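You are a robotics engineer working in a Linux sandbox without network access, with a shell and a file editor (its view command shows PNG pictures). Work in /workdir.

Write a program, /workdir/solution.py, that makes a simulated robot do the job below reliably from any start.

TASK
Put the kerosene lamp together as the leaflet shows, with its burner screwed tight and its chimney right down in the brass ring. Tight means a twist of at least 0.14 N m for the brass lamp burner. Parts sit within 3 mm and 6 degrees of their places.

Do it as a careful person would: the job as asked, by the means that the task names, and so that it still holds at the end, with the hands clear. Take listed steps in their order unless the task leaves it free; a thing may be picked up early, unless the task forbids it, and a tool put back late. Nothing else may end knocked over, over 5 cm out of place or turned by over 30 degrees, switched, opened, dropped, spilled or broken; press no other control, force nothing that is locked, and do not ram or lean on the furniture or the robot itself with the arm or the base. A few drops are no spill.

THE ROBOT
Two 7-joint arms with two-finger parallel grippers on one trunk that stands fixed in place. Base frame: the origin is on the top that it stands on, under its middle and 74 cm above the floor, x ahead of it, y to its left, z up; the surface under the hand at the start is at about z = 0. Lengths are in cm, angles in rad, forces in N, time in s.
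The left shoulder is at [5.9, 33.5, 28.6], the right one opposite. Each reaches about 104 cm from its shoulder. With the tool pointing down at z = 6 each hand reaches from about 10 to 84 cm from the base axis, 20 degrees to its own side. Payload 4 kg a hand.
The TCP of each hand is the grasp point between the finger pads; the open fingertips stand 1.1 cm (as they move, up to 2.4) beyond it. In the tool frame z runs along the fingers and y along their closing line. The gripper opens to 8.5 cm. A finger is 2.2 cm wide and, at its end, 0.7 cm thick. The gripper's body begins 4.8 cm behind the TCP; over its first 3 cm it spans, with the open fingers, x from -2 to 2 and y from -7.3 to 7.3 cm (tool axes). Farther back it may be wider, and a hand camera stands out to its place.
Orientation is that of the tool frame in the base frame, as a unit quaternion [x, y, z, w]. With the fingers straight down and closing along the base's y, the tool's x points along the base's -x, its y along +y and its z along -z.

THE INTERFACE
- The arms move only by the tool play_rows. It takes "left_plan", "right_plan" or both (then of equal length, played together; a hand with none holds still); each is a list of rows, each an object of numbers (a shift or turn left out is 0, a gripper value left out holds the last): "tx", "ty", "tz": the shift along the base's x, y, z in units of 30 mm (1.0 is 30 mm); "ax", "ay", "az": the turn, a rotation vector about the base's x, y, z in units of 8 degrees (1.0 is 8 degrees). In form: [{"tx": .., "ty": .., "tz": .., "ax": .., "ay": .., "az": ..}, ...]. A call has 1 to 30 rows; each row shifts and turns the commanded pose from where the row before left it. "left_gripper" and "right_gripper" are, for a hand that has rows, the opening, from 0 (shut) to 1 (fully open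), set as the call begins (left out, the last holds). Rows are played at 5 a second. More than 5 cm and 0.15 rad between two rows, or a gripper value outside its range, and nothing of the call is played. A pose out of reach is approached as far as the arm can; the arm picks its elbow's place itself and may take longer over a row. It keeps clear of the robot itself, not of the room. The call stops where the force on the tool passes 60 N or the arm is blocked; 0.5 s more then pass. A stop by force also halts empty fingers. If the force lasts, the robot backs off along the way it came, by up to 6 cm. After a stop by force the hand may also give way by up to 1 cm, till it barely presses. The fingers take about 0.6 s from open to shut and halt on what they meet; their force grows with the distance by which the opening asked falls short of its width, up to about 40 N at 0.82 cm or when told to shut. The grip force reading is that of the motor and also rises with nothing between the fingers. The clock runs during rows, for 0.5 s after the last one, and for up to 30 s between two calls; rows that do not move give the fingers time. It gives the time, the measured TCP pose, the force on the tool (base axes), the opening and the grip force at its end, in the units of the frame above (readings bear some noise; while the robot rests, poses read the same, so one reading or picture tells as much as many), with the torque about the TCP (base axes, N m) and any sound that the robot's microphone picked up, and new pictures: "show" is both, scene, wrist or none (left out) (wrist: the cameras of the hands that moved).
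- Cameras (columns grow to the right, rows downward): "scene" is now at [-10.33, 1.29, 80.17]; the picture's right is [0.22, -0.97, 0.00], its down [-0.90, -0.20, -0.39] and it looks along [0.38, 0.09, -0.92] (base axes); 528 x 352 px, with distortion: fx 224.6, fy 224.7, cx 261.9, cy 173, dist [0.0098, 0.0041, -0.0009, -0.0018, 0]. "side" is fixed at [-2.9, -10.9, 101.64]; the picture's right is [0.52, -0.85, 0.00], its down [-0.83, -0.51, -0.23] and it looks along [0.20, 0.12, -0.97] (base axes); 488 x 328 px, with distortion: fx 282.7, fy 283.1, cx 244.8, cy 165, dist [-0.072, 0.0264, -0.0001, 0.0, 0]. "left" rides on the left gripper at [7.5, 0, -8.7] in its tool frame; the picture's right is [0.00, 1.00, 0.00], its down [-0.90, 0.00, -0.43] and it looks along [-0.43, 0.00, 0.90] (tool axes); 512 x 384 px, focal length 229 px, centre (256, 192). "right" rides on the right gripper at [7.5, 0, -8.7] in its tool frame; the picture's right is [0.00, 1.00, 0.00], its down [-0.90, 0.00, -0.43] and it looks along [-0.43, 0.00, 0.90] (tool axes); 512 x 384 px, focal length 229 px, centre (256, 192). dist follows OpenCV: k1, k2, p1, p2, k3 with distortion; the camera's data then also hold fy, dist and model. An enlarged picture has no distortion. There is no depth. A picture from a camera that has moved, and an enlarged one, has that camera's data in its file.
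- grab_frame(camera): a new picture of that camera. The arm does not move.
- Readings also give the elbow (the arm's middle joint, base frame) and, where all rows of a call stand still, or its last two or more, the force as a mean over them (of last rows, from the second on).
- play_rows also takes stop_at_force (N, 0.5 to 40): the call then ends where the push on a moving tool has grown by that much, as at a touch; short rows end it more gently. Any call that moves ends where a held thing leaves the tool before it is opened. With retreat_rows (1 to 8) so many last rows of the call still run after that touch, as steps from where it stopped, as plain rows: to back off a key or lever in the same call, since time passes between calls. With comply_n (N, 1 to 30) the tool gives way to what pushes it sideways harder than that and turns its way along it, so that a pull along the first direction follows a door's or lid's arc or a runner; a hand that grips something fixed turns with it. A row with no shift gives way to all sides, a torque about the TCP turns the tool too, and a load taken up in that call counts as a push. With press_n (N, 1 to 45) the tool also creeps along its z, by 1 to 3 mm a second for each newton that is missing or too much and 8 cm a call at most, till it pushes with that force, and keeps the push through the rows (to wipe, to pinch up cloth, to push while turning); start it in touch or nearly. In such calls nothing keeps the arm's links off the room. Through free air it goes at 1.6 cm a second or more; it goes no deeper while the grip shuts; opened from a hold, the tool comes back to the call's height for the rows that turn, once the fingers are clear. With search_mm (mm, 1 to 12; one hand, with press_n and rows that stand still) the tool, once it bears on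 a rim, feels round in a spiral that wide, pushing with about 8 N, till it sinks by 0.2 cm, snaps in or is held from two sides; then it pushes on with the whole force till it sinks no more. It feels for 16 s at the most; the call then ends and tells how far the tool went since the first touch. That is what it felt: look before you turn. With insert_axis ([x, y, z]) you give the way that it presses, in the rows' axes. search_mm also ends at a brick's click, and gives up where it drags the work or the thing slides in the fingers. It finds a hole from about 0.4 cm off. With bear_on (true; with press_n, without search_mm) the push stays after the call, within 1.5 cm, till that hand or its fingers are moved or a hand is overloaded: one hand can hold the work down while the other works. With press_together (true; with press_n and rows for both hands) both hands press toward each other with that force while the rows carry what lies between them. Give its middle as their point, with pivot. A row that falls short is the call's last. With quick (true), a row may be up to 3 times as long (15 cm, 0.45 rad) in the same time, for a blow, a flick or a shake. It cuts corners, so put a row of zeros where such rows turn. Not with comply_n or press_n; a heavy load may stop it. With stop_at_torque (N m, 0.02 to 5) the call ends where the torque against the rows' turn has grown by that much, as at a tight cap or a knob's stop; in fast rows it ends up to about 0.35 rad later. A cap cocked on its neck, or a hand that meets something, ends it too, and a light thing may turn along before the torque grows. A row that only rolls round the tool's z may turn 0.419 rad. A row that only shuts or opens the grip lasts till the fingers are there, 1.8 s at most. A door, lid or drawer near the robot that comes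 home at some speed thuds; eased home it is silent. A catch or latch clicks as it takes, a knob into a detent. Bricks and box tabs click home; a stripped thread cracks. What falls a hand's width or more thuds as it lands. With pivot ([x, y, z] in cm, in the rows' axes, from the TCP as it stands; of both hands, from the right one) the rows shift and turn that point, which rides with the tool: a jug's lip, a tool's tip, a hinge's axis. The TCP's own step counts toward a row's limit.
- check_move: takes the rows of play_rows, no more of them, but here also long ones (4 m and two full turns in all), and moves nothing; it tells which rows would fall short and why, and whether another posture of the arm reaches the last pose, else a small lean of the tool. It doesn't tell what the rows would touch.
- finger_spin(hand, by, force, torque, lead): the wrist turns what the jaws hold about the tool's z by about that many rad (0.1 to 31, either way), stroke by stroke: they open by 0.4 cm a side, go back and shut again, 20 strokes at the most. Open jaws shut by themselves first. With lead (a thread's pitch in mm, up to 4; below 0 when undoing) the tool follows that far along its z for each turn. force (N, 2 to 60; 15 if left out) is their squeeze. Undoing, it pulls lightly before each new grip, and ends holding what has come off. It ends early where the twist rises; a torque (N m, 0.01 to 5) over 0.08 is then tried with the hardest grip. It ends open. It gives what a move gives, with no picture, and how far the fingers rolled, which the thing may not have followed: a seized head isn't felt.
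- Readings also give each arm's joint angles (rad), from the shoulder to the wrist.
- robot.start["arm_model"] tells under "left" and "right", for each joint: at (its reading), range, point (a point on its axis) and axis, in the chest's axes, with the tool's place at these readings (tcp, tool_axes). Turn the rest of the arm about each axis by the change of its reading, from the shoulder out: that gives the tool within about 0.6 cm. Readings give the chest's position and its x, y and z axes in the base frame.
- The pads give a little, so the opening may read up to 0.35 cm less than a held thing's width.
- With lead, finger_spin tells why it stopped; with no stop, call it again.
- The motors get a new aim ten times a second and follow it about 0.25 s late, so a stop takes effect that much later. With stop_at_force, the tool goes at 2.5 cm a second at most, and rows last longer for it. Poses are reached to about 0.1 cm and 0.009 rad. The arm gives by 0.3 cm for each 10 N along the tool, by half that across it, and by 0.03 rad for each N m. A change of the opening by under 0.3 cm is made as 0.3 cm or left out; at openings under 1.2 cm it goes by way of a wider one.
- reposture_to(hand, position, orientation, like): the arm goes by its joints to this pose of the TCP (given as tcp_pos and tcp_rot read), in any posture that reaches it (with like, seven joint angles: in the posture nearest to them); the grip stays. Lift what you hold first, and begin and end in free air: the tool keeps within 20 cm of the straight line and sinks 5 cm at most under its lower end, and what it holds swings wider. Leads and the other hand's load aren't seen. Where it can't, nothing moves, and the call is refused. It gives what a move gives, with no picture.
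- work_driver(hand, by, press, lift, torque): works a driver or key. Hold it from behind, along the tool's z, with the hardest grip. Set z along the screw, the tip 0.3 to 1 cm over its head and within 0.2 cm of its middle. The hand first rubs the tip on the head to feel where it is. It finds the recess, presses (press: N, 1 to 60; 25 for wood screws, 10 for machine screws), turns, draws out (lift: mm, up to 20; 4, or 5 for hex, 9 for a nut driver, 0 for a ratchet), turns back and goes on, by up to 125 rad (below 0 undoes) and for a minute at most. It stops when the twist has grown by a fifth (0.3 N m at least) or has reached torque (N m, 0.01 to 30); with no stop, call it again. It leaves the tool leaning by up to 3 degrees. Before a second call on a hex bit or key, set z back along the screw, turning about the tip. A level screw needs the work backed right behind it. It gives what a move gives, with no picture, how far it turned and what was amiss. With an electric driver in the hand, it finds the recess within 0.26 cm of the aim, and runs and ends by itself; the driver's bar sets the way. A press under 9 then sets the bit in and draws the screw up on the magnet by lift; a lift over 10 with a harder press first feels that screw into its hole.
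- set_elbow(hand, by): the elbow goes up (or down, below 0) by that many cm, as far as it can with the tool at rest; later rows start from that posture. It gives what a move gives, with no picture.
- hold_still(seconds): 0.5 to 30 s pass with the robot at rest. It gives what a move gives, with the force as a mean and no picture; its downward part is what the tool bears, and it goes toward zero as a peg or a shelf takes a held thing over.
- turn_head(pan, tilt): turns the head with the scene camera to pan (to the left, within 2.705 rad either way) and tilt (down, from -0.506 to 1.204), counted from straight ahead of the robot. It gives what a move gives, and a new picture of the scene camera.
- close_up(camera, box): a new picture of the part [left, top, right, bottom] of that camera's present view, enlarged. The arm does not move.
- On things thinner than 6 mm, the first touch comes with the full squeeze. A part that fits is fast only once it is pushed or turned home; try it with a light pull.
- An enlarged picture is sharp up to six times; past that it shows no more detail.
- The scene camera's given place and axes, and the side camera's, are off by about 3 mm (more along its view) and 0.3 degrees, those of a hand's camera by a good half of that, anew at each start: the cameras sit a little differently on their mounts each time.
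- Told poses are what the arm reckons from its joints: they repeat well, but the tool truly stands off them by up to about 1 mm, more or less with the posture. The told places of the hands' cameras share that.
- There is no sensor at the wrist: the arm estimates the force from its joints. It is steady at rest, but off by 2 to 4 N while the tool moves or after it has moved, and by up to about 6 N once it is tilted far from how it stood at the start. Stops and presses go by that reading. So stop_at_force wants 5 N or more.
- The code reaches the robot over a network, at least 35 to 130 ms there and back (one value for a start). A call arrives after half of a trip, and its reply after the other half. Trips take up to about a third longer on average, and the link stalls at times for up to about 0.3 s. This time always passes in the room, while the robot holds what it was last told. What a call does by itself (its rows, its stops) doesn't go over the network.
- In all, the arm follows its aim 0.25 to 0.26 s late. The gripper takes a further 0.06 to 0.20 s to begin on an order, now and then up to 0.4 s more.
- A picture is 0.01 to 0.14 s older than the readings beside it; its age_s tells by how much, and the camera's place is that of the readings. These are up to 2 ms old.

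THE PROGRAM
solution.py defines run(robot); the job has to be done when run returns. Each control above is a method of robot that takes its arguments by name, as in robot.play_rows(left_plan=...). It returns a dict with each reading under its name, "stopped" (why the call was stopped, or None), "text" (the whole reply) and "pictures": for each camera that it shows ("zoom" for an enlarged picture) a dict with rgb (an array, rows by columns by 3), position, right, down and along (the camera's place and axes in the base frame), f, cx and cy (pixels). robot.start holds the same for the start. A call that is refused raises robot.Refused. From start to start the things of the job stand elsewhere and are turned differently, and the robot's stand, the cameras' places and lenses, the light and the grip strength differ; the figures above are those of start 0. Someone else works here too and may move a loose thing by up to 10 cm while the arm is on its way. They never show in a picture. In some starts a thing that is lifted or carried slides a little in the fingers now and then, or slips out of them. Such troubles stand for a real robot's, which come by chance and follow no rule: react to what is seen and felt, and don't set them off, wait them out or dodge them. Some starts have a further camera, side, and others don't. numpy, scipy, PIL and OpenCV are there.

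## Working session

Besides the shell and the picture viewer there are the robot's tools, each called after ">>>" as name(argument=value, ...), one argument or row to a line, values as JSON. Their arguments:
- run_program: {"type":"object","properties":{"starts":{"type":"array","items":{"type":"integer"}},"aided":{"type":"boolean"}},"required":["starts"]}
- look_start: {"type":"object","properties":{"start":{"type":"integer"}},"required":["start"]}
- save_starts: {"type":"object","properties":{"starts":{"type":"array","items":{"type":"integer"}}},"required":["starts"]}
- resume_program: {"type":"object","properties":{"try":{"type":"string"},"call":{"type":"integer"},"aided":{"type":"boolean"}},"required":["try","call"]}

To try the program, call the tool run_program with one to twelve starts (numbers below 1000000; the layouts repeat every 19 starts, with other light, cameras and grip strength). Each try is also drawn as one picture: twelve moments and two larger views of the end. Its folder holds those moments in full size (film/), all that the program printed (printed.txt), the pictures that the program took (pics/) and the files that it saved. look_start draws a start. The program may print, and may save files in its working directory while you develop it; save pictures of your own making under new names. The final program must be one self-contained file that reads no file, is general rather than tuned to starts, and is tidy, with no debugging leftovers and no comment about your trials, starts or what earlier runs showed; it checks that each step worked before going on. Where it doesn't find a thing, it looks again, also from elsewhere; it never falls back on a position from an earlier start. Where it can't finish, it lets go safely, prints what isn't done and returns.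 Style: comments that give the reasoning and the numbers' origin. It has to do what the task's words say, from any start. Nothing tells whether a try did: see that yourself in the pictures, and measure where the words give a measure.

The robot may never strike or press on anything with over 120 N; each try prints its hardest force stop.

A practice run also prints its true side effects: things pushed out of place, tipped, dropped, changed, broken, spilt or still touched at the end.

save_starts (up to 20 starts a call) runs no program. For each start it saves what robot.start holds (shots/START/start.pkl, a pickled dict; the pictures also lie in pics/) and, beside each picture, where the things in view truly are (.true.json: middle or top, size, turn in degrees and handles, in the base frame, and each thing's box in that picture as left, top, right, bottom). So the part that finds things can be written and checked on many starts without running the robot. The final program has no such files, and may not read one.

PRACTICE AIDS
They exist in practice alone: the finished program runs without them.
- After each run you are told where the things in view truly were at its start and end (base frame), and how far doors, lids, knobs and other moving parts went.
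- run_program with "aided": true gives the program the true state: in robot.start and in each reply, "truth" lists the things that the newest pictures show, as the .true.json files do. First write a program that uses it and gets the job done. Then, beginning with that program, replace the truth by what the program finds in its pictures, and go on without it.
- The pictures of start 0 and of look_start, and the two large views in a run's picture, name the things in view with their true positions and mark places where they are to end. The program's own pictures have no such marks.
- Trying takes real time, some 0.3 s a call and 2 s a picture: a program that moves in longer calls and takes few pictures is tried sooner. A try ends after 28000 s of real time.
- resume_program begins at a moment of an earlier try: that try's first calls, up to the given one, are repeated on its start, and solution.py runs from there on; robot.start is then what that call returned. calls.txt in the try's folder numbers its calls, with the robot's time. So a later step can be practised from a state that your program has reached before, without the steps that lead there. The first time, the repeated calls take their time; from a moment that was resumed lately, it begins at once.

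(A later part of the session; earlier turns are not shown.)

```bash
cd /workdir; cat dev/p1_model.py dev/p2_body.py
```

```text
"""Put the kerosene lamp together: burner, wick, ring, dome and chimney, in the leaflet's order.

Lengths are in cm, angles in rad, forces in N, and places in the robot's base frame.
"""
from contextlib import suppress
from copy import copy
from dataclasses import dataclass, replace

import cv2
import numpy as np
from scipy import ndimage
from scipy.spatial.transform import Rotation, Slerp

UP = np.array([0.0, 0.0, 1.0])
HANDS = ("left", "right")
YAWS = np.linspace(-np.pi, np.pi, 24, endpoint=False)


class Trouble(Exception):
    """A step did not work; the message says what was seen or felt."""


def other(hand):
    return HANDS[1 - HANDS.index(hand)]


def unit(v):
    return v / np.maximum(np.linalg.norm(v, axis=-1, keepdims=True), 1e-9)


def turn(axis, angle):
    """Rotation matrices about one axis, for one angle or an array of them."""
    angle = np.asarray(angle, float)
    vectors = angle.reshape(-1, 1) * np.asarray(axis, float)
    return Rotation.from_rotvec(vectors).as_matrix().reshape(angle.shape + (3, 3))


def turn_between(a, b):
    """The rotation vector that takes orientation a to b."""
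    return Rotation.from_matrix(b @ a.T).as_rotvec()


def righting(axis):
    """The shortest rotation that makes this axis upright."""
    normal = np.cross(axis, UP)
    return turn(unit(normal), np.arctan2(np.linalg.norm(normal), axis[2]))


def tool_axes(yaw, lean=0.0):
    """Fingers down, the camera looking along the heading yaw, the fingers leant that way.

    The lean is about the closing line, so the pads stay upright and hold a round part squarely.
    """
    return turn(UP, yaw) @ turn([0, -1, 0], lean) @ np.diag([-1.0, 1.0, -1.0])


def heading(axes):
    """The yaw of a tool, read from its closing line."""
    return np.arctan2(-axes[0, 1], axes[1, 1])


def slant(axes, axis=UP):
    """The lean that the tool has when this axis of a part is upright."""
    return np.arctan2(-axes[..., 0] @ axis, -axes[..., 2] @ axis)


def wrap(angle):
    return (angle + np.pi) % (2 * np.pi) - np.pi


def fingertip(gap):
    """How far the fingertips stand beyond the TCP: 1.1 cm open, 2.4 cm shut, on a 5.7 cm link."""
    return np.sqrt(5.715 ** 2 - (gap / 2 - 0.6) ** 2) - 3.283


# ---------------------------------------------------------------- the parts

@dataclass(eq=False)
class Part:
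    """A turned part. Its sizes are measured in enlarged pictures and with the jaws."""
    name: str
    profile: list            # corners of its section: radius, height, 1 where an edge shows
    rest: float = 0.0        # height of its foot where it stands at first
    seat: float = 0.0        # height of its foot on the lamp
    catch: float = 0.0       # this far over its seat it is already captive, and may be let go
    floor: float = 7.0       # on the lamp the fingertips have to stay above this
    width: float = 0.0       # that the jaws read when they hold it
    tips: float = 0.0        # height of the fingertips over its foot
    opening: float = 0.0     # of the jaws on their way down
    max_slant: float = 0.55  # of the tool to its axis, when it is set on the lamp
    leans: tuple = (-1.2, 0.68)  # past these the wrist, or the camera, would touch the table beside it

    def __post_init__(self):
        self.profile = np.array(self.profile, float)
        self.radius, self.height = self.profile[:, :2].max(0)


BASE = Part("base", [
    (0, 0, 0), (4.6, 0, 0), (4.6, 0.5, 0), (2.5, 1.5, 0), (4.8, 4.5, 0), (4.2, 5.9, 0), (1.68, 7.0, 0),
    (1.7, 8.07, 1), (1.6, 8.2, 1), (1.3, 8.2, 1), (1.15, 8.04, 1), (1.12, 7.0, 0), (0, 7.0, 0)])
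BURNER = Part("burner", [
    (0.45, 0, 1), (1.08, 0, 1), (1.08, 0.7, 1), (1.86, 0.75, 1), (1.8, 1.9, 1), (1.2, 1.9, 1), (1.2, 2.64, 1),
    (1.05, 2.8, 1), (0.75, 2.8, 1), (0.75, 4.1, 1), (0.59, 4.1, 1), (0.44, 3.9, 1)],
    rest=2.3, seat=8.15, catch=0.25, width=3.75, tips=0.9, opening=6.0)
WICK = Part("wick", [
    (0, 0, 0), (0.4, 0.24, 1), (0.4, 5.8, 0), (0.67, 5.8, 1), (0.67, 6.9, 0), (0.6, 7.0, 1), (0.4, 7.0, 1),
    (0.4, 7.5, 0), (0.31, 7.6, 1), (0, 7.6, 0)],
    rest=0.6, seat=5.8, catch=3.5, floor=11.6, width=1.35, tips=5.3, opening=3.6, max_slant=0.9)
RING = Part("ring", [
    (1.28, 0, 1), (2.76, 0, 1), (2.89, 1.9, 1), (2.73, 1.9, 1), (2.55, 1.5, 0), (2.55, 0.3, 0), (1.24, 0.28, 1)],
    seat=9.4, catch=0.85, width=5.7, tips=0.3, opening=8.0, max_slant=0.5)
# The dome is held on its straight skirt, and let go before the fingers get into the ring.
DOME = Part("dome", [
    (1.25, 0.12, 1), (1.37, 0, 1), (1.6, 0, 1), (1.6, 1.5, 1), (1.45, 2.4, 0), (1.05, 3.2, 1), (0.82, 3.2, 1),
    (1.2, 2.3, 0), (1.25, 1.5, 0)],
    seat=9.7, catch=1.9, floor=11.3, width=3.15, tips=0.65, opening=5.4, max_slant=0.2)
CHIMNEY = Part("chimney", [
    (2.5, 0, 0), (2.5, 1.7, 0), (3.42, 4.7, 0), (3.47, 6.0, 0), (3.34, 7.02, 1), (3.23, 7.13, 1), (2.33, 10.0, 0),
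    (1.9, 12.0, 0), (1.95, 13.58, 0), (2.0, 13.58, 1), (2.0, 14.0, 1), (1.69, 14.0, 1), (1.5, 0, 0)],
    seat=9.7, catch=0.8, width=3.85, tips=11.7, opening=6.6, max_slant=0.5, leans=(-1.5, 1.2))
ORDER = (BURNER, WICK, RING, DOME, CHIMNEY)

BURNER_HOME = 7.5            # the burner's foot when its knurl bears on the neck
HOLDER = (6.0, 3.0, 3.0)     # half length, half width and height of the block for burner and wick
HOLES = 6.0                  # between the two holes in it
HANDLE = (8.2, 6.6)          # the base's handle may point any way: its reach from the axis, and its height
LEAFLET = (21.0, 19.3, 26.5)  # half width, depth and height of the board on its stand
LEAFLET_LEAN = np.radians(30)
CARRY = 15.5                 # clears the tallest loose thing, wherever someone may put it
BITE = 0.9                   # how far the fingertips reach past the middle of a grip


@dataclass
class Pose:
    """The middle of a part's foot, its axis, and the share of its edges that a picture bore out."""
    foot: np.ndarray
    axis: np.ndarray
    score: float = 0.0

    def at(self, height):
        return self.foot + self.axis * height

    def top(self, part):
        """Height of the part's highest point."""
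        r, z, _ = part.profile.T
        return self.foot[2] + (z * self.axis[2] + r * np.linalg.norm(self.axis[:2])).max()

    def bottom(self, part):
        return -Pose(-self.foot, -self.axis).top(part)

    def tilt(self):
        return np.arccos(np.clip(self.axis[2], -1, 1))


def lowest_corner(axes):
    """From the middle of a fingertip to its lowest corner; it is 2.2 cm wide, less the rounding."""
    return -0.9 * np.sign(np.round(axes[..., 2:, 0], 2)) * axes[..., 0]


def tip_drop(axes, gap):
    """How far the fingers reach below the TCP."""
    return -(fingertip(gap) * axes[..., 2] + lowest_corner(axes))[..., 2]


def grip_pose(part, pose, axes, floor):
    """The TCP that puts the pads on the part's grip band, drawn back as far as the floor demands."""
    band, along = pose.at(part.tips + BITE), axes[..., 2]
    corner = BITE * along + lowest_corner(axes)
    lack = np.maximum(floor + 0.2 - (band + corner)[..., 2:], 0)
    return band + corner * lack / corner[..., 2:] + along * (BITE - fingertip(part.width))


# ---------------------------------------------------------------- the arms

FINGERS = 6                  # so many of an arm's spheres are fingers, which may come down to the table
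MAX_ROLL = 2.75              # 0.3 short of the wrist's stop, as the elbow may be off its top


class Arm:
    """Shoulder, elbow and wrist as ball, hinge and ball; true to 2 mm, enough to plan with."""

    def __init__(self, start, hand):
        model = start["arm_model"][hand]
        points, axes = np.array(model["point"]), unit(np.array(model["axis"]))
        tcp = np.array(model["tcp"])
        for i in range(6, -1, -1):  # undo each joint's reading: the arm then points straight up
            back = turn(axes[i], -model["at"][i])
            points[i + 1:] = (points[i + 1:] - points[i]) @ back.T + points[i]
            axes[i + 1:] = axes[i + 1:] @ back.T
            tcp = back @ (tcp - points[i]) + points[i]
        self.sign = np.sign(axes[range(7), [2, 1, 2, 1, 2, 1, 2]])
        self.shoulder = np.append(points[0, :2], points[1, 2]) + start["chest position"]
        self.links = np.diff([points[1, 2], points[3, 2], points[5, 2], tcp[2]])
        self.limits = np.array(model["range"])
        self.side = np.sign(self.shoulder[1])

    def forward(self, joints):
        """Elbow, wrist, TCP and tool axes for joint angles."""
        angles = joints * self.sign
        axes, place, places = np.eye(3), self.shoulder, []
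        for i in range(7):
            axes = axes @ turn([0, i % 2, 1 - i % 2], angles[..., i])
            if i % 2:
                place = place + axes[..., 2] * self.links[i // 2]
                places.append(place)
        return (*places, axes @ np.diag([-1.0, -1.0, 1.0]))

    def posture(self, tcp, axes):
        """Joint angles with the elbow on top, and their least room to a limit (below 0: no reach)."""
        upper, fore, hand = self.links
        reach = tcp - hand * axes[..., 2] - self.shoulder
        span = np.linalg.norm(reach, axis=-1)
        elbow = np.arccos(np.clip((span ** 2 - upper ** 2 - fore ** 2) / (2 * upper * fore), -1, 1))
        swing = np.arctan2(reach[..., 1], reach[..., 0])
        lift = np.arccos(reach[..., 2] / span) - np.arctan2(fore * np.sin(elbow), upper + fore * np.cos(elbow))
        forearm = turn(UP, swing) @ turn([0, 1, 0], lift + elbow)
        rest = np.swapaxes(forearm, -1, -2) @ axes @ np.diag([-1.0, -1.0, 1.0])
        twist = np.arctan2(rest[..., 1, 2], rest[..., 0, 2])
        bend = np.arccos(np.clip(rest[..., 2, 2], -1, 1))
        roll = np.arctan2(rest[..., 2, 1], -rest[..., 2, 0])
        joints = np.stack([swing, lift, 0 * lift, elbow, twist, bend, roll], -1) * self.sign
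        room = np.minimum(joints - self.limits[:, 0], self.limits[:, 1] - joints)
        # Keep off a stretched elbow and a straight or folded-over wrist, where small moves need
        # wide swings. The roll's own limit is left to the caller.
        return joints, np.min([room[..., :6].min(-1), elbow - 0.4, bend - 0.15, 1.5 - np.abs(twist)], axis=0)

    def spheres(self, joints, gap):
        """Centres and radii of spheres that cover fingers, gripper, camera, wrist and forearm."""
        elbow, wrist, tcp, axes = self.forward(joints)
        tip, y = fingertip(gap), gap / 2
        pairs = [(0, y + 0.5, tip - 0.9, 1.15), (0, y + 0.8, tip - 2.4, 1.3), (0, y + 1.3, tip - 4.3, 1.6),
                 (0, min(y + 2.4, 5.3), -4.3, 2.1), (0, 5.1, -6.8, 2.5), (0, 2.0, -7.3, 2.9),
                 (0, 2.6, -10.5, 3.6), (7.7, 1.0, -10.0, 2.9)]
        local = np.array([(x, s * y, z, r) for x, y, z, r in pairs for s in (-1, 1)]
                         + [(5.0, 0, -13.0, 3.0)] + [(0, 0, z, 5.0) for z in (-14.5, -19, -23.5, -28)])
        on_hand = tcp[..., None, :] + local[:, :3] @ np.swapaxes(axes, -1, -2)
        on_arm = wrist[..., None, :] + np.linspace(0, 1, 6)[:, None] * (elbow - wrist)[..., None, :]
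        return np.concatenate([on_hand, on_arm], -2), np.append(local[:, 3], [6.0] * 6)


# ---------------------------------------------------------------- room to move

def outside(*beyond):
    """The distance to a body, from the distances beyond its faces; below 0 inside it."""
    return np.linalg.norm(np.maximum(beyond, 0), axis=0) + np.minimum(np.max(beyond, axis=0), 0)


def seen_from(points, place):
    """The coordinates of points in the frame of a thing with this x, y and heading."""
    return np.moveaxis((points - [place[0], place[1], 0]) @ turn(UP, place[2]), -1, 0)


def to_cylinder(points, place, radius, top):
    return outside(np.linalg.norm(points[..., :2] - place[:2], axis=-1) - radius, points[..., 2] - top)


def to_rod(points, a, b, radius):
    a, line = np.asarray(a, float), np.subtract(b, a)
    share = np.clip((points - a) @ line / (line @ line), 0, 1)
    return np.linalg.norm(points - a - share[..., None] * line, axis=-1) - radius


def to_part(points, part, pose):
    height = (points - pose.foot) @ pose.axis
    beside = np.linalg.norm(np.cross(points - pose.foot, pose.axis), axis=-1)
    return outside(beside - part.radius, np.abs(height - part.height / 2) - part.height / 2)


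def to_holder(points, holder):
    along, across, z = seen_from(points, holder)
    return outside(np.abs(along) - HOLDER[0], np.abs(across) - HOLDER[1], z - HOLDER[2])


def to_leaflet(points, leaflet):
    """Distance to the wedge under the board; leaflet is its lower edge's middle and heading."""
    half, depth, height = LEAFLET
    back, across, z = seen_from(points, leaflet)
    face = z * np.sin(LEAFLET_LEAN) - back * np.cos(LEAFLET_LEAN)
    return outside(np.max([face, z - height, back - depth, -back], axis=0), np.abs(across) - half)


class World:
    """What is known of the table and the things on it."""

    def __init__(self, arms):
        self.arms = arms
        self.table = None        # outline of the top
        self.leaflet = None      # x, y and heading
        self.holder = None       # likewise
        self.pose = {}           # of the base, and of each part that is loose
        self.lost = {}           # where those that are missing were last; they may still be there
        self.fitted = {}         # the parts on the lamp, in order, with the heights of their feet

    def stack(self):
        """The lamp as it now stands: pairs of a part and the height of its foot."""
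        return [(BASE, 0.0), *self.fitted.items()]

    def lose(self, part):
        if part in self.pose:
            self.lost[part] = self.pose.pop(part)

    def lamp_top(self):
        return max(z + part.height for part, z in self.stack())

    def over_table(self, place):
        """How far a place lies inside the table's edge."""
        return cv2.pointPolygonTest(self.table, (float(place[0]), float(place[1])), True)

    def support(self, part):
        """What a loose part rests on, and the height that the fingertips have to stay above."""
        middle = self.pose[part].at(part.height / 2)
        if middle[2] > BASE.height and np.linalg.norm((middle - self.pose[BASE].foot)[:2]) < BASE.radius:
            return BASE, part.floor
        if middle[2] > HOLDER[2] and self.holder is not None and to_holder(middle * [1, 1, 0], self.holder) < 0:
            return HOLDER, HOLDER[2]
        return None, 0.0

    def distance(self, points, skip=()):
        """Distance from points to the nearest thing, leaving out those in skip."""
        # The head's stand: a foot with a bracket, and a pole that leans back to the head.
        near = [to_cylinder(points, np.array([-1.0, 0.0]), 6.5, 10.0),
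                to_rod(points, (-3, 0, 8), (-12, 0, 72), 3.5), to_rod(points, (-14, 0, 80), (-12, 0, 80), 10.0)]
        near += [to_cylinder(points, arm.shoulder, 5.8, arm.shoulder[2] + 6) for arm in self.arms.values()]
        poses = {part: pose for part, pose in {**self.lost, **self.pose}.items() if part not in skip}
        near += [to_part(points, part, pose) for part, pose in poses.items()]
        if self.leaflet is not None:
            near.append(to_leaflet(points, self.leaflet))
        if self.holder is not None and HOLDER not in skip:
            near.append(to_holder(points, self.holder))
        if BASE in poses:
            sizes = [(part.radius, z + part.height) for part, z in self.fitted.items()] + [HANDLE]
            near += [to_cylinder(points, poses[BASE].foot, *size) for size in sizes if size not in skip]
        return np.min(near, axis=0)

    def clearance(self, hand, joints, gap, skip=()):
        centres, radii = self.arms[hand].spheres(joints, gap)
        # The other arm can be swung aside, all but its upper arm, which stays about upright.
        column = to_cylinder(centres, self.arms[other(hand)].shoulder, 6.5, 75.0)
        free = np.minimum(self.distance(centres, skip), column) - radii
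        return np.minimum(free.min(-1), 2 * (centres[..., 2] - radii)[..., FINGERS:].min(-1))

    def rate(self, hand, tcp, axes, gap, skip=()):
        """A cost for tool poses: low with room all round and at the joints, infinite if barred."""
        joints, room = self.arms[hand].posture(tcp, axes)
        room = np.minimum(room, MAX_ROLL - np.abs(joints[..., 6]))
        free = self.clearance(hand, joints, gap, skip)
        cost = np.clip(1 - room / 0.3, 0, 1) ** 2 + 3 * np.clip(1 - free / 4.0, 0, 2) ** 2
        return np.where((room > 0.03) & (free > 0.2), cost, np.inf)


# ---------------------------------------------------------------- moving

STILL = (np.zeros(3), np.zeros(3))


def eased(leg):
    """Poses along leg(s), s from 0 to 1, that start and end gently and keep to the rows' limits."""
    tcp, axes = leg(np.linspace(0, 1, 21))
    shift = np.linalg.norm(np.diff(tcp, axis=0), axis=1).max() * 20
    angle = Rotation.from_matrix(axes[1:] @ np.swapaxes(axes[:-1], 1, 2)).magnitude().max() * 20
    if shift < 0.01 and angle < 0.001:
        return []
    # Mid-way the easing runs at 1.5 times its mean pace; a row may be 5 cm and 0.15 rad at most.
    s = np.linspace(0, 1, int(np.ceil(1.5 * max(shift / 4.2, angle / 0.135))) + 2)[1:]
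    return list(zip(*leg(s * s * (3 - 2 * s))))


def straight(tcp, axes, new_tcp, new_axes):
    """A leg along a straight line, with the shortest turn."""
    turning = Slerp([0, 1], Rotation.from_matrix([axes, new_axes]))
    return lambda s: (tcp + np.outer(s, new_tcp - tcp), turning(s).as_matrix())


class Body:
    """The robot's controls and its latest readings."""

    def __init__(self, robot, world):
        self.robot, self.world = robot, world
        self.now = dict(robot.start)

    def call(self, control, **arguments):
        try:
            reply = getattr(self.robot, control)(**arguments)
        except self.robot.Refused as refusal:
            raise Trouble(f"{control} was refused: {refusal}") from refusal
        self.now.update(reply)
        return reply

    def pose(self, hand):
        return np.array(self.now[hand + "_tcp_pos"]), Rotation.from_quat(self.now[hand + "_tcp_rot"]).as_matrix()

    def gap(self, hand):
        return self.now[hand + "_finger_gap"]

    def joints(self, hand):
        return np.array(self.now[hand + "_joint angles"])

    def play(self, hand, steps, opening=None, **options):
        """Play steps of (shift, rotation vector); returns why they were stopped, or None."""
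        if opening is not None:
            options[hand + "_gripper"] = float(opening / 8.5)
        rows = [dict(zip(("tx", "ty", "tz", "ax", "ay", "az"), map(float, [*shift / 3, *spin / np.radians(8)])))
                for shift, spin in steps]
        for first in range(0, len(rows), 30):
            stopped = self.call("play_rows", **{hand + "_plan": rows[first:first + 30]}, **options)["stopped"]
            if stopped:
                return stopped
        return None

    def follow(self, hand, poses, **options):
        """Go through the poses from where the tool is read to be, which also takes up its sag."""
        poses = [self.pose(hand)] + poses
        return self.play(hand, [(b[0] - a[0], turn_between(a[1], b[1])) for a, b in zip(poses, poses[1:])], **options)

    def run(self, hand, legs, opening=None):
        """Follow legs through free air, and make sure of arriving."""
        poses = [pose for leg in legs for pose in eased(leg)]
        if not poses:
            return
        stopped = self.follow(hand, poses, opening=opening)
        tcp, axes = self.pose(hand)
        short = np.linalg.norm(poses[-1][0] - tcp) + 10 * np.linalg.norm(turn_between(axes, poses[-1][1]))
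        if stopped or short > 1.5:
            raise Trouble(f"the {hand} hand stopped on its way: {stopped or 'out of reach'}")

    def move(self, hand, *places, axes=None):
        """Go in straight lines through these places."""
        poses = [self.pose(hand)]
        poses += [(place, poses[0][1] if axes is None else axes) for place in places]
        self.run(hand, [straight(*a, *b) for a, b in zip(poses, poses[1:])])

    def rise(self, hand, height):
        tcp = self.pose(hand)[0]
        if tcp[2] < height - 0.2:
            self.move(hand, np.append(tcp[:2], height))

    def feel(self, hand, shift, pace=0.3):
        """Shift the tool by pace cm a row until it touches something; tells whether it did."""
        count = int(np.ceil(np.linalg.norm(shift) / pace))
        # The force reading is off by up to 4 N in motion, so 7 N is the least that is sure.
        stopped = self.play(hand, [(shift / count, np.zeros(3))] * count, stop_at_force=7)
        if stopped and "left the tool" in stopped:
            raise Trouble(stopped)
        return bool(stopped)

    def roll(self, hand, angle):
        """Turn an upright tool on the spot; such rows may be 0.42 rad each."""
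        count = int(abs(angle) / 0.35) + 1
        if abs(angle) > 0.01 and (stopped := self.play(hand, [(np.zeros(3), UP * angle / count)] * count)):
            raise Trouble(f"the {hand} hand can't turn: {stopped}")

    def jaws(self, hand, opening):
        """Set the opening in cm, and wait for the fingers."""
        self.play(hand, [STILL], opening)

    def arc(self, hand, tcp, axes, new_tcp, new_axes, bulge):
        """A leg round the shoulder that turns the way the wrist's stop allows."""
        arm = self.world.arms[hand]
        out = np.array([tcp, new_tcp])[:, :2] - arm.shoulder[:2]
        radius, bearing = np.linalg.norm(out, axis=1), np.arctan2(out[:, 1], out[:, 0])
        swing = bearing[1] - bearing[0]
        roll = (arm.posture(new_tcp, new_axes)[0][6] - self.joints(hand)[6]) * arm.sign[6]
        yaw = heading(axes), heading(new_axes)
        spin = swing - roll + wrap(yaw[1] - yaw[0] - swing + roll)
        leaning = Slerp([0, 1], Rotation.from_matrix([turn(UP, -yaw[0]) @ axes, turn(UP, -yaw[1]) @ new_axes]))

        def leg(s):
            r = np.interp(s, [0, 1], radius) + bulge * np.sin(np.pi * s)
            way = bearing[0] + s * swing
            places = np.c_[arm.shoulder[0] + r * np.cos(way), arm.shoulder[1] + r * np.sin(way),
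                           np.interp(s, [0, 1], [tcp[2], new_tcp[2]])]
            return places, turn(UP, yaw[0] + s * spin) @ leaning(s).as_matrix()
        return leg

    def whole_arm(self, hand, joints):
        """Spheres that cover an arm from its shoulder on."""
        arm = self.world.arms[hand]
        centres, radii = arm.spheres(joints, 8.5)
        upper = arm.shoulder + np.linspace(0, 1, 6)[:, None] * (centres[..., -1:, :] - arm.shoulder)
        return np.concatenate([centres, upper], -2), np.append(radii, [6.0] * 6)

    def between_arms(self, hand, joints, other_joints):
        """The least distance between this arm, in any of these postures, and the other one."""
        centres, radii = self.whole_arm(hand, joints)
        others, other_radii = self.whole_arm(other(hand), other_joints)
        apart = np.linalg.norm(centres[..., None, :] - others, axis=-1) - radii[:, None] - other_radii
        return apart.min()

    def route(self, hand, tcp, axes, load=None):
        """The lowest and most direct legs to a pose that leave room; load is a part that is held."""
        arm, (start, start_axes) = self.world.arms[hand], self.pose(hand)
        found = []
        for height, bulge in [(h, b) for h in (0, 26, 34, 42, 48) for b in (0, 7, -7, 14, -14)]:
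            first, last = [np.append(p[:2], max(p[2], height)) for p in (start, tcp)]
            legs = (straight(start, start_axes, first, start_axes),
                    self.arc(hand, first, start_axes, last, axes, bulge), straight(last, axes, tcp, axes))
            places, turns = map(np.concatenate, zip(*[way(np.linspace(0, 1, n)) for way, n in zip(legs, (6, 30, 6))]))
            joints, room = arm.posture(places, turns)
            free = self.world.clearance(hand, joints, self.gap(hand))
            if load:
                hanging = places[:, None] - np.outer(np.linspace(0, load.tips + 2.5, 5), UP)
                free = np.minimum(free, self.world.distance(hanging).min(1) - load.radius + 2.5)
            # Neither end can be changed, so they set what is asked of the way between them.
            lack = min(4.0, free[0], free[-1]) - free.min() + 50 * (min(0.03, room[0]) - min(0.03, room.min()))
            found.append((max(lack, 0.3) + 0.01 * (height + 1.5 * abs(bulge)), free.min(), legs, joints))
            if found[-1][0] <= 0.3:
                break
        _, free, legs, joints = min(found, key=lambda way: way[0])
        if free < -0.5:
            raise Trouble(f"the {hand} hand has no free way")
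        return legs, joints

    def travel(self, hand, tcp, axes, load=None, opening=None, ask_room=True):
        """Go to a pose over the things, with the other arm out of the way."""
        legs, joints = self.route(hand, tcp, axes, load)
        if ask_room:
            self.make_room(hand, joints)
        self.run(hand, legs, opening)

    def parking(self, hand, bearing, radius=31.0):
        """A pose well over the leaflet, with the wrist at mid-roll and the camera on the outside."""
        place = self.world.arms[hand].shoulder + radius * np.array([np.cos(bearing), np.sin(bearing), 0])
        return np.append(place[:2], 42.0), tool_axes(bearing + np.pi)

    def park_choices(self, hand):
        """Parking poses that are safe, each with its joint angles."""
        for bearing in np.arange(-1.6, 1.61, 0.2):
            for radius in (27.0, 35.0, 45.0):
                pose = self.parking(hand, bearing, radius)
                joints = self.world.arms[hand].posture(*pose)[0]
                # Past the table's edge there may be a wall; the camera stands out by 10.6 cm.
                if self.world.over_table(pose[0]) > 8 and self.world.clearance(hand, joints, 8.5) > 3:
                    yield pose, joints

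    def park(self, hand, bearing=0.0):
        """Take an empty hand up, as nearly as may be at this bearing from its shoulder."""
        swing = bearing * self.world.arms[hand].sign[0]
        pose, joints = min(self.park_choices(hand), key=lambda choice: abs(choice[1][0] - swing) + abs(choice[1][1]))
        self.travel(hand, *pose)
        # The arm drifts from the planned posture as it works. Here the upper arm stands upright,
        # so it turns back on the spot.
        if abs(self.joints(hand)[2]) > 0.4:
            with suppress(Trouble):  # if it is refused, the drifted posture will do
                self.call("reposture_to", hand=hand, position=pose[0].tolist(), like=joints.tolist(),
                          orientation=Rotation.from_matrix(pose[1]).as_quat().tolist())

    def make_room(self, hand, joints):
        """Swing the other arm aside if this one would come near it in any of these postures."""
        idle = other(hand)
        present = self.between_arms(hand, joints, self.joints(idle))
        if present > 6:
            return
        choices = [(self.between_arms(hand, joints, parked), parked, pose) for pose, parked in self.park_choices(idle)]
        apart, _, pose = max(choices, key=lambda choice: min(choice[0], 14.0) - abs(choice[1][0]))
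        if apart > present + 1:
            self.travel(idle, *pose, ask_room=False)
```

```bash
cd /workdir; cat dev/p3a_fit.py dev/p3b_eyes.py
```

```text
# ---------------------------------------------------------------- fitting shapes to pictures

@dataclass
class Camera:
    """A pinhole camera; the rows of axes are the picture's right, down and along."""
    origin: np.ndarray
    axes: np.ndarray
    f: float
    centre: np.ndarray
    size: np.ndarray

    @staticmethod
    def of(picture, shrink=1.0):
        return Camera(np.array(picture["position"], float),
                      np.array([picture["right"], picture["down"], picture["along"]], float), picture["f"] * shrink,
                      np.array([picture["cx"], picture["cy"]]) * shrink - 0.5,
                      np.round(np.array(picture["rgb"].shape[1::-1]) * shrink).astype(int))

    def project(self, points):
        local = (points - self.origin) @ self.axes.T
        return self.centre + self.f * local[..., :2] / np.maximum(local[..., 2:], 0.1)

    def rays(self, pixels):
        flat = (pixels - self.centre) / self.f
        return np.concatenate([flat, np.ones_like(flat[..., :1])], -1) @ self.axes

    def at_height(self, pixels, height):
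        rays = self.rays(pixels)
        return self.origin + rays * (height - self.origin[2]) / np.minimum(rays[..., 2:], -0.01)

    def put(self, pose, height, pixel):
        """The pose, shifted level until the point at this height on its axis shows at the pixel."""
        point = pose.at(height)
        return Pose(pose.foot + self.at_height(pixel, point[2]) - point, pose.axis)

    def scale(self, point):
        """Pixels to a cm at this point."""
        return self.f / max((point - self.origin) @ self.axes[2], 1.0)

    def shows(self, pixels):
        return ((pixels >= 2) & (pixels < self.size - 3)).all(-1)


class View(Camera):
    """An enlarged picture, which has no distortion, with its edges."""

    def __init__(self, picture, shrink=1.0):
        super().__init__(**vars(Camera.of(picture, shrink)))
        self.picture = picture
        self.rgb = cv2.resize(picture["rgb"].astype(np.float32), None, fx=shrink, fy=shrink,
                              interpolation=cv2.INTER_AREA)
        # Square roots even out the grain, and give an edge in the shade nearly its full worth.
        smooth = cv2.GaussianBlur(np.sqrt(self.rgb + 4), (0, 0), max(1.2 * shrink, 0.8))
        dx, dy = (cv2.Sobel(smooth, -1, *order, scale=1 / 8) for order in ((1, 0), (0, 1)))
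        xx, xy, yy = (dx * dx).sum(2), (dx * dy).sum(2), (dy * dy).sum(2)
        self.tensor = np.dstack([xx, xy, yy])
        # For each of 8 directions, how surely an edge runs through each pixel, from 0 to 1.
        # An edge counts as it stands out from the grain and from the clutter round it.
        whole = np.sqrt(xx + yy) + 1e-6
        worth = np.minimum(whole / (cv2.GaussianBlur(whole, (0, 0), 2.5) + 2 * np.median(whole) + 0.02), 1)
        self.edges = [worth * ((xx * np.cos(a) ** 2 + xy * np.sin(2 * a) + yy * np.sin(a) ** 2) / whole ** 2) ** 3
                      for a in np.arange(8, dtype=np.float32) * np.pi / 8]

    def coarse(self, point):
        """The same picture at 10 pixels to a cm, where a rough guess at a pose still fits."""
        return View(self.picture, min(10 / self.scale(point), 1.0))

    def trace(self, points, tangents):
        """The pixels of points on edges, and the unit normals of those edges in the picture."""
        pixels = self.project(points)
        along = unit(self.project(points + 0.01 * tangents) - pixels)
        return pixels, along[:, ::-1] * [1, -1]

    def nearest_edges(self, pixels, normals, reach):
        """How far along each normal the best edge lies, in pixels, and how sure it is, from 0 to 1."""
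        steps = np.arange(-np.ceil(reach) - 1, np.ceil(reach) + 2)
        lines = (pixels[:, None] + steps[:, None] * normals[:, None]).astype(np.float32)
        xx, xy, yy = np.moveaxis(cv2.remap(self.tensor, lines, None, cv2.INTER_LINEAR), -1, 0)
        x, y = normals[:, :1], normals[:, 1:]
        across, whole = np.sqrt(np.maximum(xx * x * x + 2 * xy * x * y + yy * y * y, 0)), np.sqrt(xx + yy) + 1e-6
        before, at, after = across[:, :-2], across[:, 1:-1], across[:, 2:]
        # The grain has gradients of about 0.05; an edge has to be a peak, and run the right way.
        sure = at ** 2 / (at ** 2 + 0.12 ** 2) * (at / whole[:, 1:-1]) ** 6 * ((at >= before) & (at > after))
        pick = np.arange(len(pixels)), (sure * np.exp(-(steps[1:-1] / reach) ** 2)).argmax(1)
        between = 0.5 * (before - after)[pick] / np.minimum((before - 2 * at + after)[pick], -1e-6)
        return steps[1:-1][pick[1]] + np.clip(between, -0.5, 0.5), sure[pick] * self.shows(pixels)


class Shape:
    """A part as the circles and outlines that a camera can see of it."""
    CELL = 0.02

    def __init__(self, part, height=0.0, stack=()):
        """The part's foot is at this height; stack holds pairs of a part that may hide it, and its height."""
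        corners, shown = part.profile[:, :2] + [0, height], part.profile[:, 2] > 0
        self.circles = corners[shown]
        self.walls = [corners[i:i + 2] for i in np.nonzero(shown[:-1] | shown[1:])[0]
                      if corners[i + 1, 1] > corners[i, 1] + 0.25]
        self.radius, self.middle = self.circles[:, 0].max(), self.circles[:, 1].mean()
        section = np.zeros((1300, 260), np.uint8)
        for each, z in [(part, height), *stack]:
            cv2.fillPoly(section, [np.round((each.profile[:, :2] + [0, z + 0.1]) / self.CELL).astype(np.int32)], 1)
        self.section = cv2.erode(section, np.ones((5, 5)))  # so that an edge doesn't hide itself

    def edges(self, eye, pose, spacing):
        """Points on the edges that are in sight of eye, and their tangents."""
        height = (eye - pose.foot) @ pose.axis
        out = eye - pose.at(height) + 1e-4 * np.cross(pose.axis, [0.6, 0.8, 0.1])
        frame, away = np.array([unit(out), np.cross(pose.axis, unit(out)), pose.axis]), np.linalg.norm(out)
        rows = []  # radius, angle and height; the tangent outward, round and up
        for r, z in self.circles:
            count = int(2 * np.pi * r / spacing) + 4
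            rows += [(r, (i + 0.5) * 2 * np.pi / count, z, 0, 1, 0) for i in range(count)]
        for (r, z), high in self.walls:
            dr, dz = high - (r, z)
            cosine = (r + dr / dz * (height - z)) / away  # where the line of sight grazes the wall
            if abs(cosine) < 0.98:
                count = int(np.hypot(dr, dz) * away / np.hypot(away, height - z) / spacing) + 1
                rows += [(r + s * dr, side * np.arccos(cosine), z + s * dz, dr, 0, dz)
                         for s in np.arange(0.5, count) / count for side in (-1, 1)]
        r, angle, z, dr, around, dz = np.array(rows).T
        cos, sin = np.cos(angle), np.sin(angle)
        points, tangents = np.c_[r * cos, r * sin, z], np.c_[dr * cos - around * sin, dr * sin + around * cos, dz]
        path = points[:, None] + unit([away, 0, height] - points)[:, None] * np.linspace(0.22, 2.8, 56)[:, None] ** 2
        cells = np.stack([path[..., 2] + 0.1, np.hypot(path[..., 0], path[..., 1])], -1) / self.CELL
        row, column = np.moveaxis(np.clip(cells.astype(int), 0, np.subtract(self.section.shape, 1)), -1, 0)
        seen = ~self.section[row, column].any(1)
        seen[seen.argmax()] = True  # never none at all
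        return pose.foot + points[seen] @ frame, unit(tangents[seen]) @ frame


def slide(view, shape, guess, reach):
    """Slide the shape's edges over the picture, by up to reach cm; the best pose at the same height."""
    scale = view.scale(guess.at(shape.middle))
    points, tangents = shape.edges(view.origin, guess, 4 / scale)
    pixels, normals = view.trace(points, tangents)
    span = int(reach * scale) + 1
    votes = np.zeros((2 * span + 1, 2 * span + 1), np.float32)
    directions = np.round(np.arctan2(normals[:, 1], normals[:, 0]) * 8 / np.pi).astype(int) % 8
    for (u, v), direction in zip((np.round(pixels).astype(int) - span).tolist(), directions):
        window = view.edges[direction][max(v, 0):max(v + 2 * span + 1, 0), max(u, 0):max(u + 2 * span + 1, 0)]
        votes[max(-v, 0):, max(-u, 0):][:window.shape[0], :window.shape[1]] += window
    _, best, _, shift = cv2.minMaxLoc(votes)
    middle = points.mean(0)
    moved = view.at_height(view.project(middle) + shift - span, middle[2]) - middle
    return Pose(guess.foot + moved, guess.axis, best / len(points))


def refine(view, shape, pose, rise, tilt):
    """Draw the shape onto the picture's edges; rise and tilt say how far it may be off in those."""
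    scale = view.scale(pose.at(shape.middle))
    slack, off = np.array([9, 9, rise, tilt, tilt, tilt]), np.zeros(6)
    for reach in (0.14, 0.11, 0.08, 0.06, 0.05, 0.04, 0.04, 0.04):
        reach = max(reach * scale, 2.0)
        points, tangents = shape.edges(view.origin, pose, 5 / scale)
        pixels, normals = view.trace(points, tangents)
        miss, sure = view.nearest_edges(pixels, normals, reach)
        middle = points.mean(0)
        # How each edge moves along its normal with a shift, and with a turn about the middle.
        sway = np.stack([((view.project(points + 0.01 * e) - pixels) * normals).sum(1) * 100 for e in np.eye(3)], 1)
        sway = np.c_[sway, np.cross(points - middle, sway)]
        step = np.zeros(6)
        for _ in range(4):
            # Neighbouring points err together, so all of them count as about 30 of 0.01 cm each.
            weight = sure / (1 + ((miss - sway @ step) / (0.4 * reach)) ** 2) ** 2
            weight *= 30 / len(points) / (0.01 * scale + 0.3) ** 2
            step = np.linalg.solve((sway.T * weight) @ sway + np.diag(slack ** -2.0),
                                   (sway.T * weight) @ miss - off / slack ** 2)
        turning = Rotation.from_rotvec(step[3:]).as_matrix()
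        pose, off = Pose(middle + turning @ (pose.foot - middle) + step[:3], turning @ pose.axis), off + step
    pose.score = (sure / (1 + ((miss - sway @ step) / (0.6 * reach)) ** 4)).mean()
    return pose


def best_first(poses):
    return sorted(poses, key=lambda pose: -pose.score)


def fit(view, shape, guess, reach, rise, tilt):
    """The best pose within reach cm of the guess, across the line of sight."""
    sight = guess.at(shape.middle) - view.origin
    # A thin rim has two edges, and a shape of slightly the wrong size settles on the wrong one.
    # So start from several depths, each 0.07 cm larger in radius than the next.
    step = sight * 0.07 / shape.radius
    count = int(1.5 * rise / np.linalg.norm(step) + 0.5)
    starts = [slide(view, shape, Pose(guess.foot + step * i, guess.axis), reach) for i in range(-count, count + 1)]
    return best_first(refine(view, shape, start, rise, tilt) for start in best_first(starts)[:3])[0]


def identify(view, shape, guesses, reach, rise):
    """Of several ways that a shape may lie, the one that fits best."""
    coarse = view.coarse(guesses[0].at(shape.middle))
    rough = best_first(slide(coarse, shape, guess, reach) for guess in guesses)[:8]
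    rough = best_first(refine(coarse, shape, pose, rise, 0.15) for pose in rough)[:5]
    return best_first(fit(view, shape, pose, 0.3, rise, 0.1) for pose in rough)[0]


def search(view, shape, ways, mask):
    """Likely poses of a shape that lies in one of the ways, going by the edges within a mask."""
    view, found = copy(view), []
    view.edges = [edges * mask for edges in view.edges]
    # The shape looks much the same over 8 degrees of view, so slide it within cells of that size.
    columns, rows = (np.linspace(0, n, int(n / (0.14 * view.f)) + 2).astype(int) for n in view.size)
    for left, right in zip(columns, columns[1:]):
        for top, bottom in zip(rows, rows[1:]):
            pixel = np.array([left + right, top + bottom]) / 2
            guesses = [view.put(way, shape.middle, pixel) for way in ways]
            scale = view.scale(guesses[0].at(shape.middle))
            # Under 5 pixels to a cm is too coarse, and under 1 cm2 of mask too little.
            if scale > 5 and mask[top:bottom, left:right].sum() > scale ** 2:
                found += best_first(slide(view, shape, guess, 0.077 * view.f / scale) for guess in guesses)[:5]
    return found


# ---------------------------------------------------------------- looking

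SURE = 0.42                  # a part that is there bears out 0.5 to 0.9 of its edges, clutter under 0.4
CERTAIN = 0.58               # of a shape that may lie any way, clutter can bear out up to 0.55
# Large and distinct parts are sought first, so that small shapes aren't fitted to their details.
SOUGHT = (BASE, RING, CHIMNEY, DOME, BURNER, WICK)
IN_FRONT = np.mgrid[10:34:2, -24:25:2, 0:1].reshape(3, -1).T  # places that are mostly bare table


def table_mask(view, bare=IN_FRONT):
    """The pixels that have the hue which the table has at most of these places."""
    hue = np.log(cv2.GaussianBlur(view.rgb, (0, 0), 0.8) + 8)
    hue -= hue.mean(2, keepdims=True)
    u, v = view.project(bare).astype(int).T
    table = np.median(hue[v, u], axis=0)
    return np.linalg.norm(hue - table, axis=2) < 0.4 * np.linalg.norm(table)


def table_outline(view):
    mask = cv2.morphologyEx(table_mask(view).astype(np.uint8), cv2.MORPH_OPEN, np.ones((5, 5)))
    _, labels, stats, _ = cv2.connectedComponentsWithStats(mask)
    areas = stats[:, cv2.CC_STAT_AREA] * (np.arange(len(stats)) > 0)
    if areas.max() < 0.05 * mask.size:
        raise Trouble("the table can't be made out")
    # The arms may cut the table into several patches.
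    pixels = np.argwhere((areas > 0.03 * areas.max())[labels])[:, ::-1]
    return cv2.convexHull(view.at_height(pixels, 0.0)[:, :2].astype(np.float32))


def leaflet_pose(view):
    """The pose at which the board's border has table just outside it and none inside, or None."""
    mask = cv2.GaussianBlur(table_mask(view).astype(np.float32), (0, 0), 1.0)

    def border(inset):
        """Points along the lower edge, and up both sides as far as table lies behind them."""
        across = np.r_[np.linspace(-19, 19, 16), np.repeat([-1, 1], 6) * (LEAFLET[0] - inset)]
        up = np.r_[[inset] * 16, np.tile(np.linspace(2, 13, 6), 2)]
        return np.c_[up * np.sin(LEAFLET_LEAN), across, up * np.cos(LEAFLET_LEAN)]

    def best(poses, inset):
        points = np.r_[border(-inset), border(inset)] @ np.swapaxes(turn(UP, poses[:, 2]), 1, 2)
        u, v = np.moveaxis(view.project(points + poses[:, None] * [1, 1, 0]), -1, 0)
        around, within = np.split(ndimage.map_coordinates(mask, [v, u], order=1), 2, axis=1)
        scores = (around * (1 - within)).mean(1)
        return poses[scores.argmax()], scores.max()

    pose, _ = best(np.mgrid[12:76:2.0, -60:61:2.0, -1.4:1.41:0.1].reshape(3, -1).T, 2.0)
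    pose, score = best(pose + np.mgrid[-3:3.1:0.4, -3:3.1:0.4, -0.14:0.15:0.02].reshape(3, -1).T, 0.7)
    return pose if score > 0.4 else None


def lies(part):
    """The ways that a part may come to rest: on each broad face of its hull, turned every way."""
    corners = part.profile[:, :2]
    hull = cv2.convexHull(np.r_[corners, corners * [-1, 1]].astype(np.float32))[:, 0].astype(float)
    for a, b in zip(hull, np.roll(hull, -1, axis=0)):
        out, up = unit(np.array([b[1] - a[1], a[0] - b[0]]))
        if out > -0.01 and np.linalg.norm(b - a) > max(1.0, 0.2 * part.height):
            # From one heading to the next, its ends move by 0.45 cm.
            count = int(2 * np.pi * out * max(part.radius, part.height / 2) / 0.45) + 1
            for axis in turn(UP, np.arange(count) * 2 * np.pi / count) @ [out, 0, -up]:
                yield Pose(UP * (a @ [out, up]), axis)


class Eyes:
    """Finds and measures things, and keeps the world up to date."""

    def __init__(self, body, world):
        self.body, self.world = body, world
        self.mounts = {}         # each hand's camera, in its tool frame
        for hand in HANDS:
            camera, (tcp, axes) = Camera.of(body.robot.start["pictures"][hand]), body.pose(hand)
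            self.mounts[hand] = replace(camera, origin=(camera.origin - tcp) @ axes, axes=camera.axes @ axes)
        # A camera sits up to 0.4 cm off its told place. What it sees of things at known heights
        # shows by how much; this is kept in the tool frame, with the number of such looks.
        self.error = {hand: np.zeros(3) for hand in HANDS}
        self.looks = dict.fromkeys(HANDS, 0)
        # Tilted fully down, the head sees the whole table.
        self.head = Camera.of(body.call("turn_head", pan=0.0, tilt=1.2)["pictures"]["scene"])
        self.touched = set()     # parts that may lie any way

    def camera(self, name):
        if name == "scene":
            return self.head
        mount, (tcp, axes) = self.mounts[name], self.body.pose(name)
        return replace(mount, origin=tcp + axes @ mount.origin, axes=mount.axes @ axes.T)

    def picture(self, name, corner, size):
        box = np.round([*corner, *(corner + size)]).astype(int).tolist()
        picture = self.body.call("close_up", camera=name, box=box)["pictures"]["zoom"]
        error = self.body.pose(name)[1] @ self.error[name] if name in HANDS else np.zeros(3)
        return View({**picture, "position": picture["position"] - error})

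    def zoom(self, name, point, half):
        """A picture that shows half cm round the point, enlarged up to six times."""
        camera = self.camera(name)
        size = camera.size * np.clip(2 * half * camera.scale(point) / camera.size[1], 1 / 6, 1)
        return self.picture(name, np.clip(camera.project(point) - size / 2, 0, camera.size - size), size)

    def tiles(self, name):
        """Overlapping pictures of the table within reach, at about 8 pixels to a cm."""
        camera = self.camera(name)
        ground = np.mgrid[-10:71:5, -80:81:5, 0:1].reshape(3, -1).T
        pixels = camera.project(ground[[self.world.over_table(place) > 0 for place in ground]])
        pixels, size = pixels[camera.shows(pixels)], camera.size / np.ceil(8 * camera.origin[2] / camera.f - 0.2)
        if not len(pixels):
            return []
        low = np.clip(pixels.min(0) - 10, 0, camera.size - size)
        high = np.clip(pixels.max(0) + 10 - size, low, camera.size - size)
        columns, rows = (np.linspace(a, b, int(np.ceil((b - a) / (0.85 * n))) + 1) for a, b, n in zip(low, high, size))
        return [self.picture(name, np.array([u, v]), size) for u in columns for v in rows]

    def room(self):
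        """Find the table's edges and the leaflet."""
        view = self.picture("scene", np.zeros(2), self.head.size)
        self.world.table, leaflet = table_outline(view), leaflet_pose(view)
        if leaflet is not None:
            self.world.leaflet = leaflet

    def shape(self, part, over=()):
        """The lamp is known by its widest brass part; over are further parts that may hide that."""
        if part is not BASE:
            return Shape(part)
        widest = max(self.world.fitted.items(), key=lambda fitted: fitted[0].radius, default=(BASE, 0.0))
        return Shape(*widest, [*self.world.stack(), *over])

    def ways(self, part):
        """How a part may lie, each with its foot over the origin."""
        return [Pose(UP * part.rest, UP)] + (list(lies(part)) if part in self.touched else [])

    def examine(self, name, part, guess):
        """Fit a part to an enlarged picture of the place where it is thought to be."""
        shape, holder, touched = self.shape(part), self.world.holder, part in self.touched
        middle = guess.at(shape.middle if part is BASE else 0.6 * part.height)
        view = self.zoom(name, middle, shape.radius + (1.5 if part is BASE else 0.3 * part.height + 1.3 + touched))
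        # A wick stands loosely in its hole; the others stand true.
        seen = fit(view, shape, guess, 1.4, 0.3, 0.05 if part is WICK or touched else 0.005)
        if touched and seen.score < 0.75:
            pixel, ways = view.project(guess.at(shape.middle)), self.ways(part)
            if holder is not None and to_holder(middle, holder) < 3:
                ways += [Pose(way.foot + UP * HOLDER[2], way.axis) for way in ways[1:]]
            guesses = [view.put(way, shape.middle, pixel) for way in ways]
            seen = best_first([seen, identify(view, shape, guesses, 2.5, 0.4)])[0]
        if not touched and part is not WICK:
            seen = Pose(seen.at(shape.middle) - UP * shape.middle, UP, seen.score)
        return seen

    def record(self, part, pose):
        """Note a loose part's pose; a wick that is still in the holder places that too."""
        world = self.world
        if part not in self.touched:
            pose.foot[2] = part.rest
        elif abs(pose.bottom(part)) < 0.6:
            pose.foot[2] -= pose.bottom(part)
        world.pose[part] = pose
        world.lost.pop(part, None)
        if part is WICK and WICK not in self.touched:
            if BURNER in world.pose and BURNER not in self.touched:
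                way = np.arctan2(*(pose.foot - world.pose[BURNER].foot)[1::-1])
            else:
                way = 0.0 if world.holder is None else world.holder[2]
            world.holder = np.append(pose.foot[:2] - HOLES / 2 * turn(UP, way)[:2, 0], way)

    def unexplained(self, view):
        """A mask of the pixels at and round things on the table that aren't accounted for."""
        world, step = self.world, 12
        pixels = np.moveaxis(np.mgrid[step // 2:view.size[1] - 1:step, step // 2:view.size[0] - 1:step][::-1], 0, -1)
        ground = view.at_height(pixels, 0.0)
        sight = unit(ground - view.origin)
        rays = ground[..., None, :] - sight[..., None, :] * np.arange(0, 36, 1.5)[:, None]
        free = world.distance(rays, (HOLDER, HANDLE, *world.lost)).min(-1) > 0.3
        free &= np.apply_along_axis(world.over_table, -1, view.at_height(pixels, 2.0)) > 0
        for hand in HANDS:
            centres, radii = self.body.whole_arm(hand, self.body.joints(hand))
            radii = np.minimum(radii, 3.0)  # only the arm's core is sure to be in the way
            ahead = sight @ (centres - view.origin).T
            free &= ((ahead < radii) | (((centres - view.origin) ** 2).sum(1) - ahead ** 2 > radii ** 2)).all(-1)
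        if not free.any():
            return np.zeros(view.size[::-1], np.uint8)
        # The steel dome mirrors the table's hue, but is lighter or darker than what is round it.
        grey = view.rgb.mean(2).astype(np.uint8)
        things = ~table_mask(view, ground[free]) | (np.abs(np.log((grey + 8.0) / (cv2.medianBlur(grey, 51) + 8.0))) > 0.2)
        things = things * cv2.resize(free.astype(np.uint8), view.size.tolist())
        # The joints between the table's planks are too thin to stay.
        return cv2.dilate(cv2.morphologyEx(things, cv2.MORPH_OPEN, np.ones((3, 3))), np.ones((9, 9)))

    def candidates(self, views, part):
        """The likeliest poses of a part in these pictures, no two at one place."""
        shape, found, chosen = self.shape(part), [], []
        for view in views:
            found += search(view, shape, self.ways(part), self.unexplained(view))
        if part is WICK and BURNER in self.world.pose and BURNER not in self.touched:
            burner = self.world.pose[BURNER].foot
            found = [pose for pose in found if abs(np.linalg.norm((pose.foot - burner)[:2]) - HOLES) < 1.5]
        for pose in best_first(found):
            if all(np.linalg.norm(pose.at(shape.middle) - old.at(shape.middle)) > 2.5 for old in chosen):
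                chosen.append(pose)
        return [pose for pose in chosen[:4] if pose.score > 0.3]

    def find(self, parts, cameras):
        """Seek the parts with one camera after another; returns those that are still missing."""
        for name in cameras:
            views = None
            for part in (part for part in parts if part not in self.world.pose):
                camera, old = self.camera(name), self.world.lost.get(part)
                in_view = old and camera.shows(camera.project(old.at(part.height / 2)))
                seen = [self.examine(name, part, old)] if in_view else []
                good = 0.7 if part in self.touched else 0.55
                if not seen or seen[0].score < good:
                    views = self.tiles(name) if views is None else views
                    for guess in self.candidates(views, part):
                        if not any(pose.score > good for pose in seen):
                            seen.append(self.examine(name, part, guess))
                if seen and best_first(seen)[0].score > (CERTAIN if part in self.touched else SURE):
                    self.record(part, best_first(seen)[0])
        return [part for part in parts if part not in self.world.pose]

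    def confirm(self, hand, part):
        """Measure a loose part, or the lamp, from close by."""
        world, old = self.world, self.world.pose[part]
        seen = self.examine(hand, part, old)
        if seen.score < SURE + 0.08 * (part in self.touched):
            world.lose(part)
            if part is BURNER and WICK not in self.touched:  # the holder may have gone with it
                world.lose(WICK)
            raise Trouble(f"the {part.name} isn't where it was")
        if part not in self.touched:
            self.looks[hand] += 1
            self.error[hand] += self.body.pose(hand)[1][2] * (seen.foot[2] - part.rest) / self.looks[hand]
        self.record(part, seen)
        if seen.axis @ old.axis < 0.9:
            raise Trouble(f"the {part.name} lies differently than it seemed")

    def held(self, hand, part, guess):
        """The pose of a part between the fingers."""
        shape = self.shape(part)
        view = self.zoom(hand, guess.at(0.6 * part.height), part.radius + 0.25 * part.height + 1.0)
        seen = fit(view, shape, guess, 0.7, 0.3, 0.04)
        if seen.score < 0.62:  # it may have slid, or swung about the closing line
            band, closing = guess.at(part.tips + BITE), self.body.pose(hand)[1][:, 1]
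            guesses = [Pose(band + depth * unit(band - view.origin) + swing @ (guess.foot - band), swing @ guess.axis)
                       for depth in np.arange(-1.8, 1.9, 0.6) for swing in turn(closing, np.arange(-0.6, 0.61, 0.06))]
            seen = best_first([seen, identify(view, shape, guesses, 2.0, 0.4)])[0]
        return seen

    def on_lamp(self, hand, shape):
        """A shape that belongs on the lamp's axis, fitted to a picture; and that picture."""
        lamp = self.world.pose[BASE]
        view = self.zoom(hand, lamp.at(shape.middle), shape.radius + 2.5)
        return fit(view, shape, lamp, 0.6, 0.3, 0.03), view

    def lamp_under(self, hand, part, height):
        """Whether the lamp is under a part that is held at this height; the fingers hide much of it."""
        return self.on_lamp(hand, self.shape(BASE, [(part, height)]))[0].score > 0.33

    def seated(self, hand, part):
        """Whether a part that was let go sits on its seat; if not, notes how it lies instead."""
        world, shape = self.world, Shape(part, part.seat, self.world.stack())
        lamp, (seen, view) = world.pose[BASE], self.on_lamp(hand, shape)

        def sits(pose):
            # A part that is caught on a rim stands 0.6 cm high or more, or leans by over 0.1 rad.
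            off = pose.at(shape.middle) - lamp.at(shape.middle)
            return pose.score > SURE and abs(off[2]) < 0.4 and np.hypot(*off[:2]) < 0.7 and pose.tilt() < 0.07

        if not sits(seen) or seen.score < 0.6:
            axes = [UP] + [unit(axis) for tilt in (0.12, 0.25) for axis in turn(UP, YAWS[::2]) @ [tilt, 0, 1]]
            guesses = [Pose(lamp.at(part.seat + up) - axis * part.seat, axis) for up in (0, 0.7, 1.4) for axis in axes]
            seen = best_first([seen, identify(view, shape, guesses, 1.5, 0.4)])[0]
        if sits(seen):
            return True
        (world.pose if seen.score > CERTAIN else world.lost)[part] = Pose(seen.at(part.seat), seen.axis)
        return False
```

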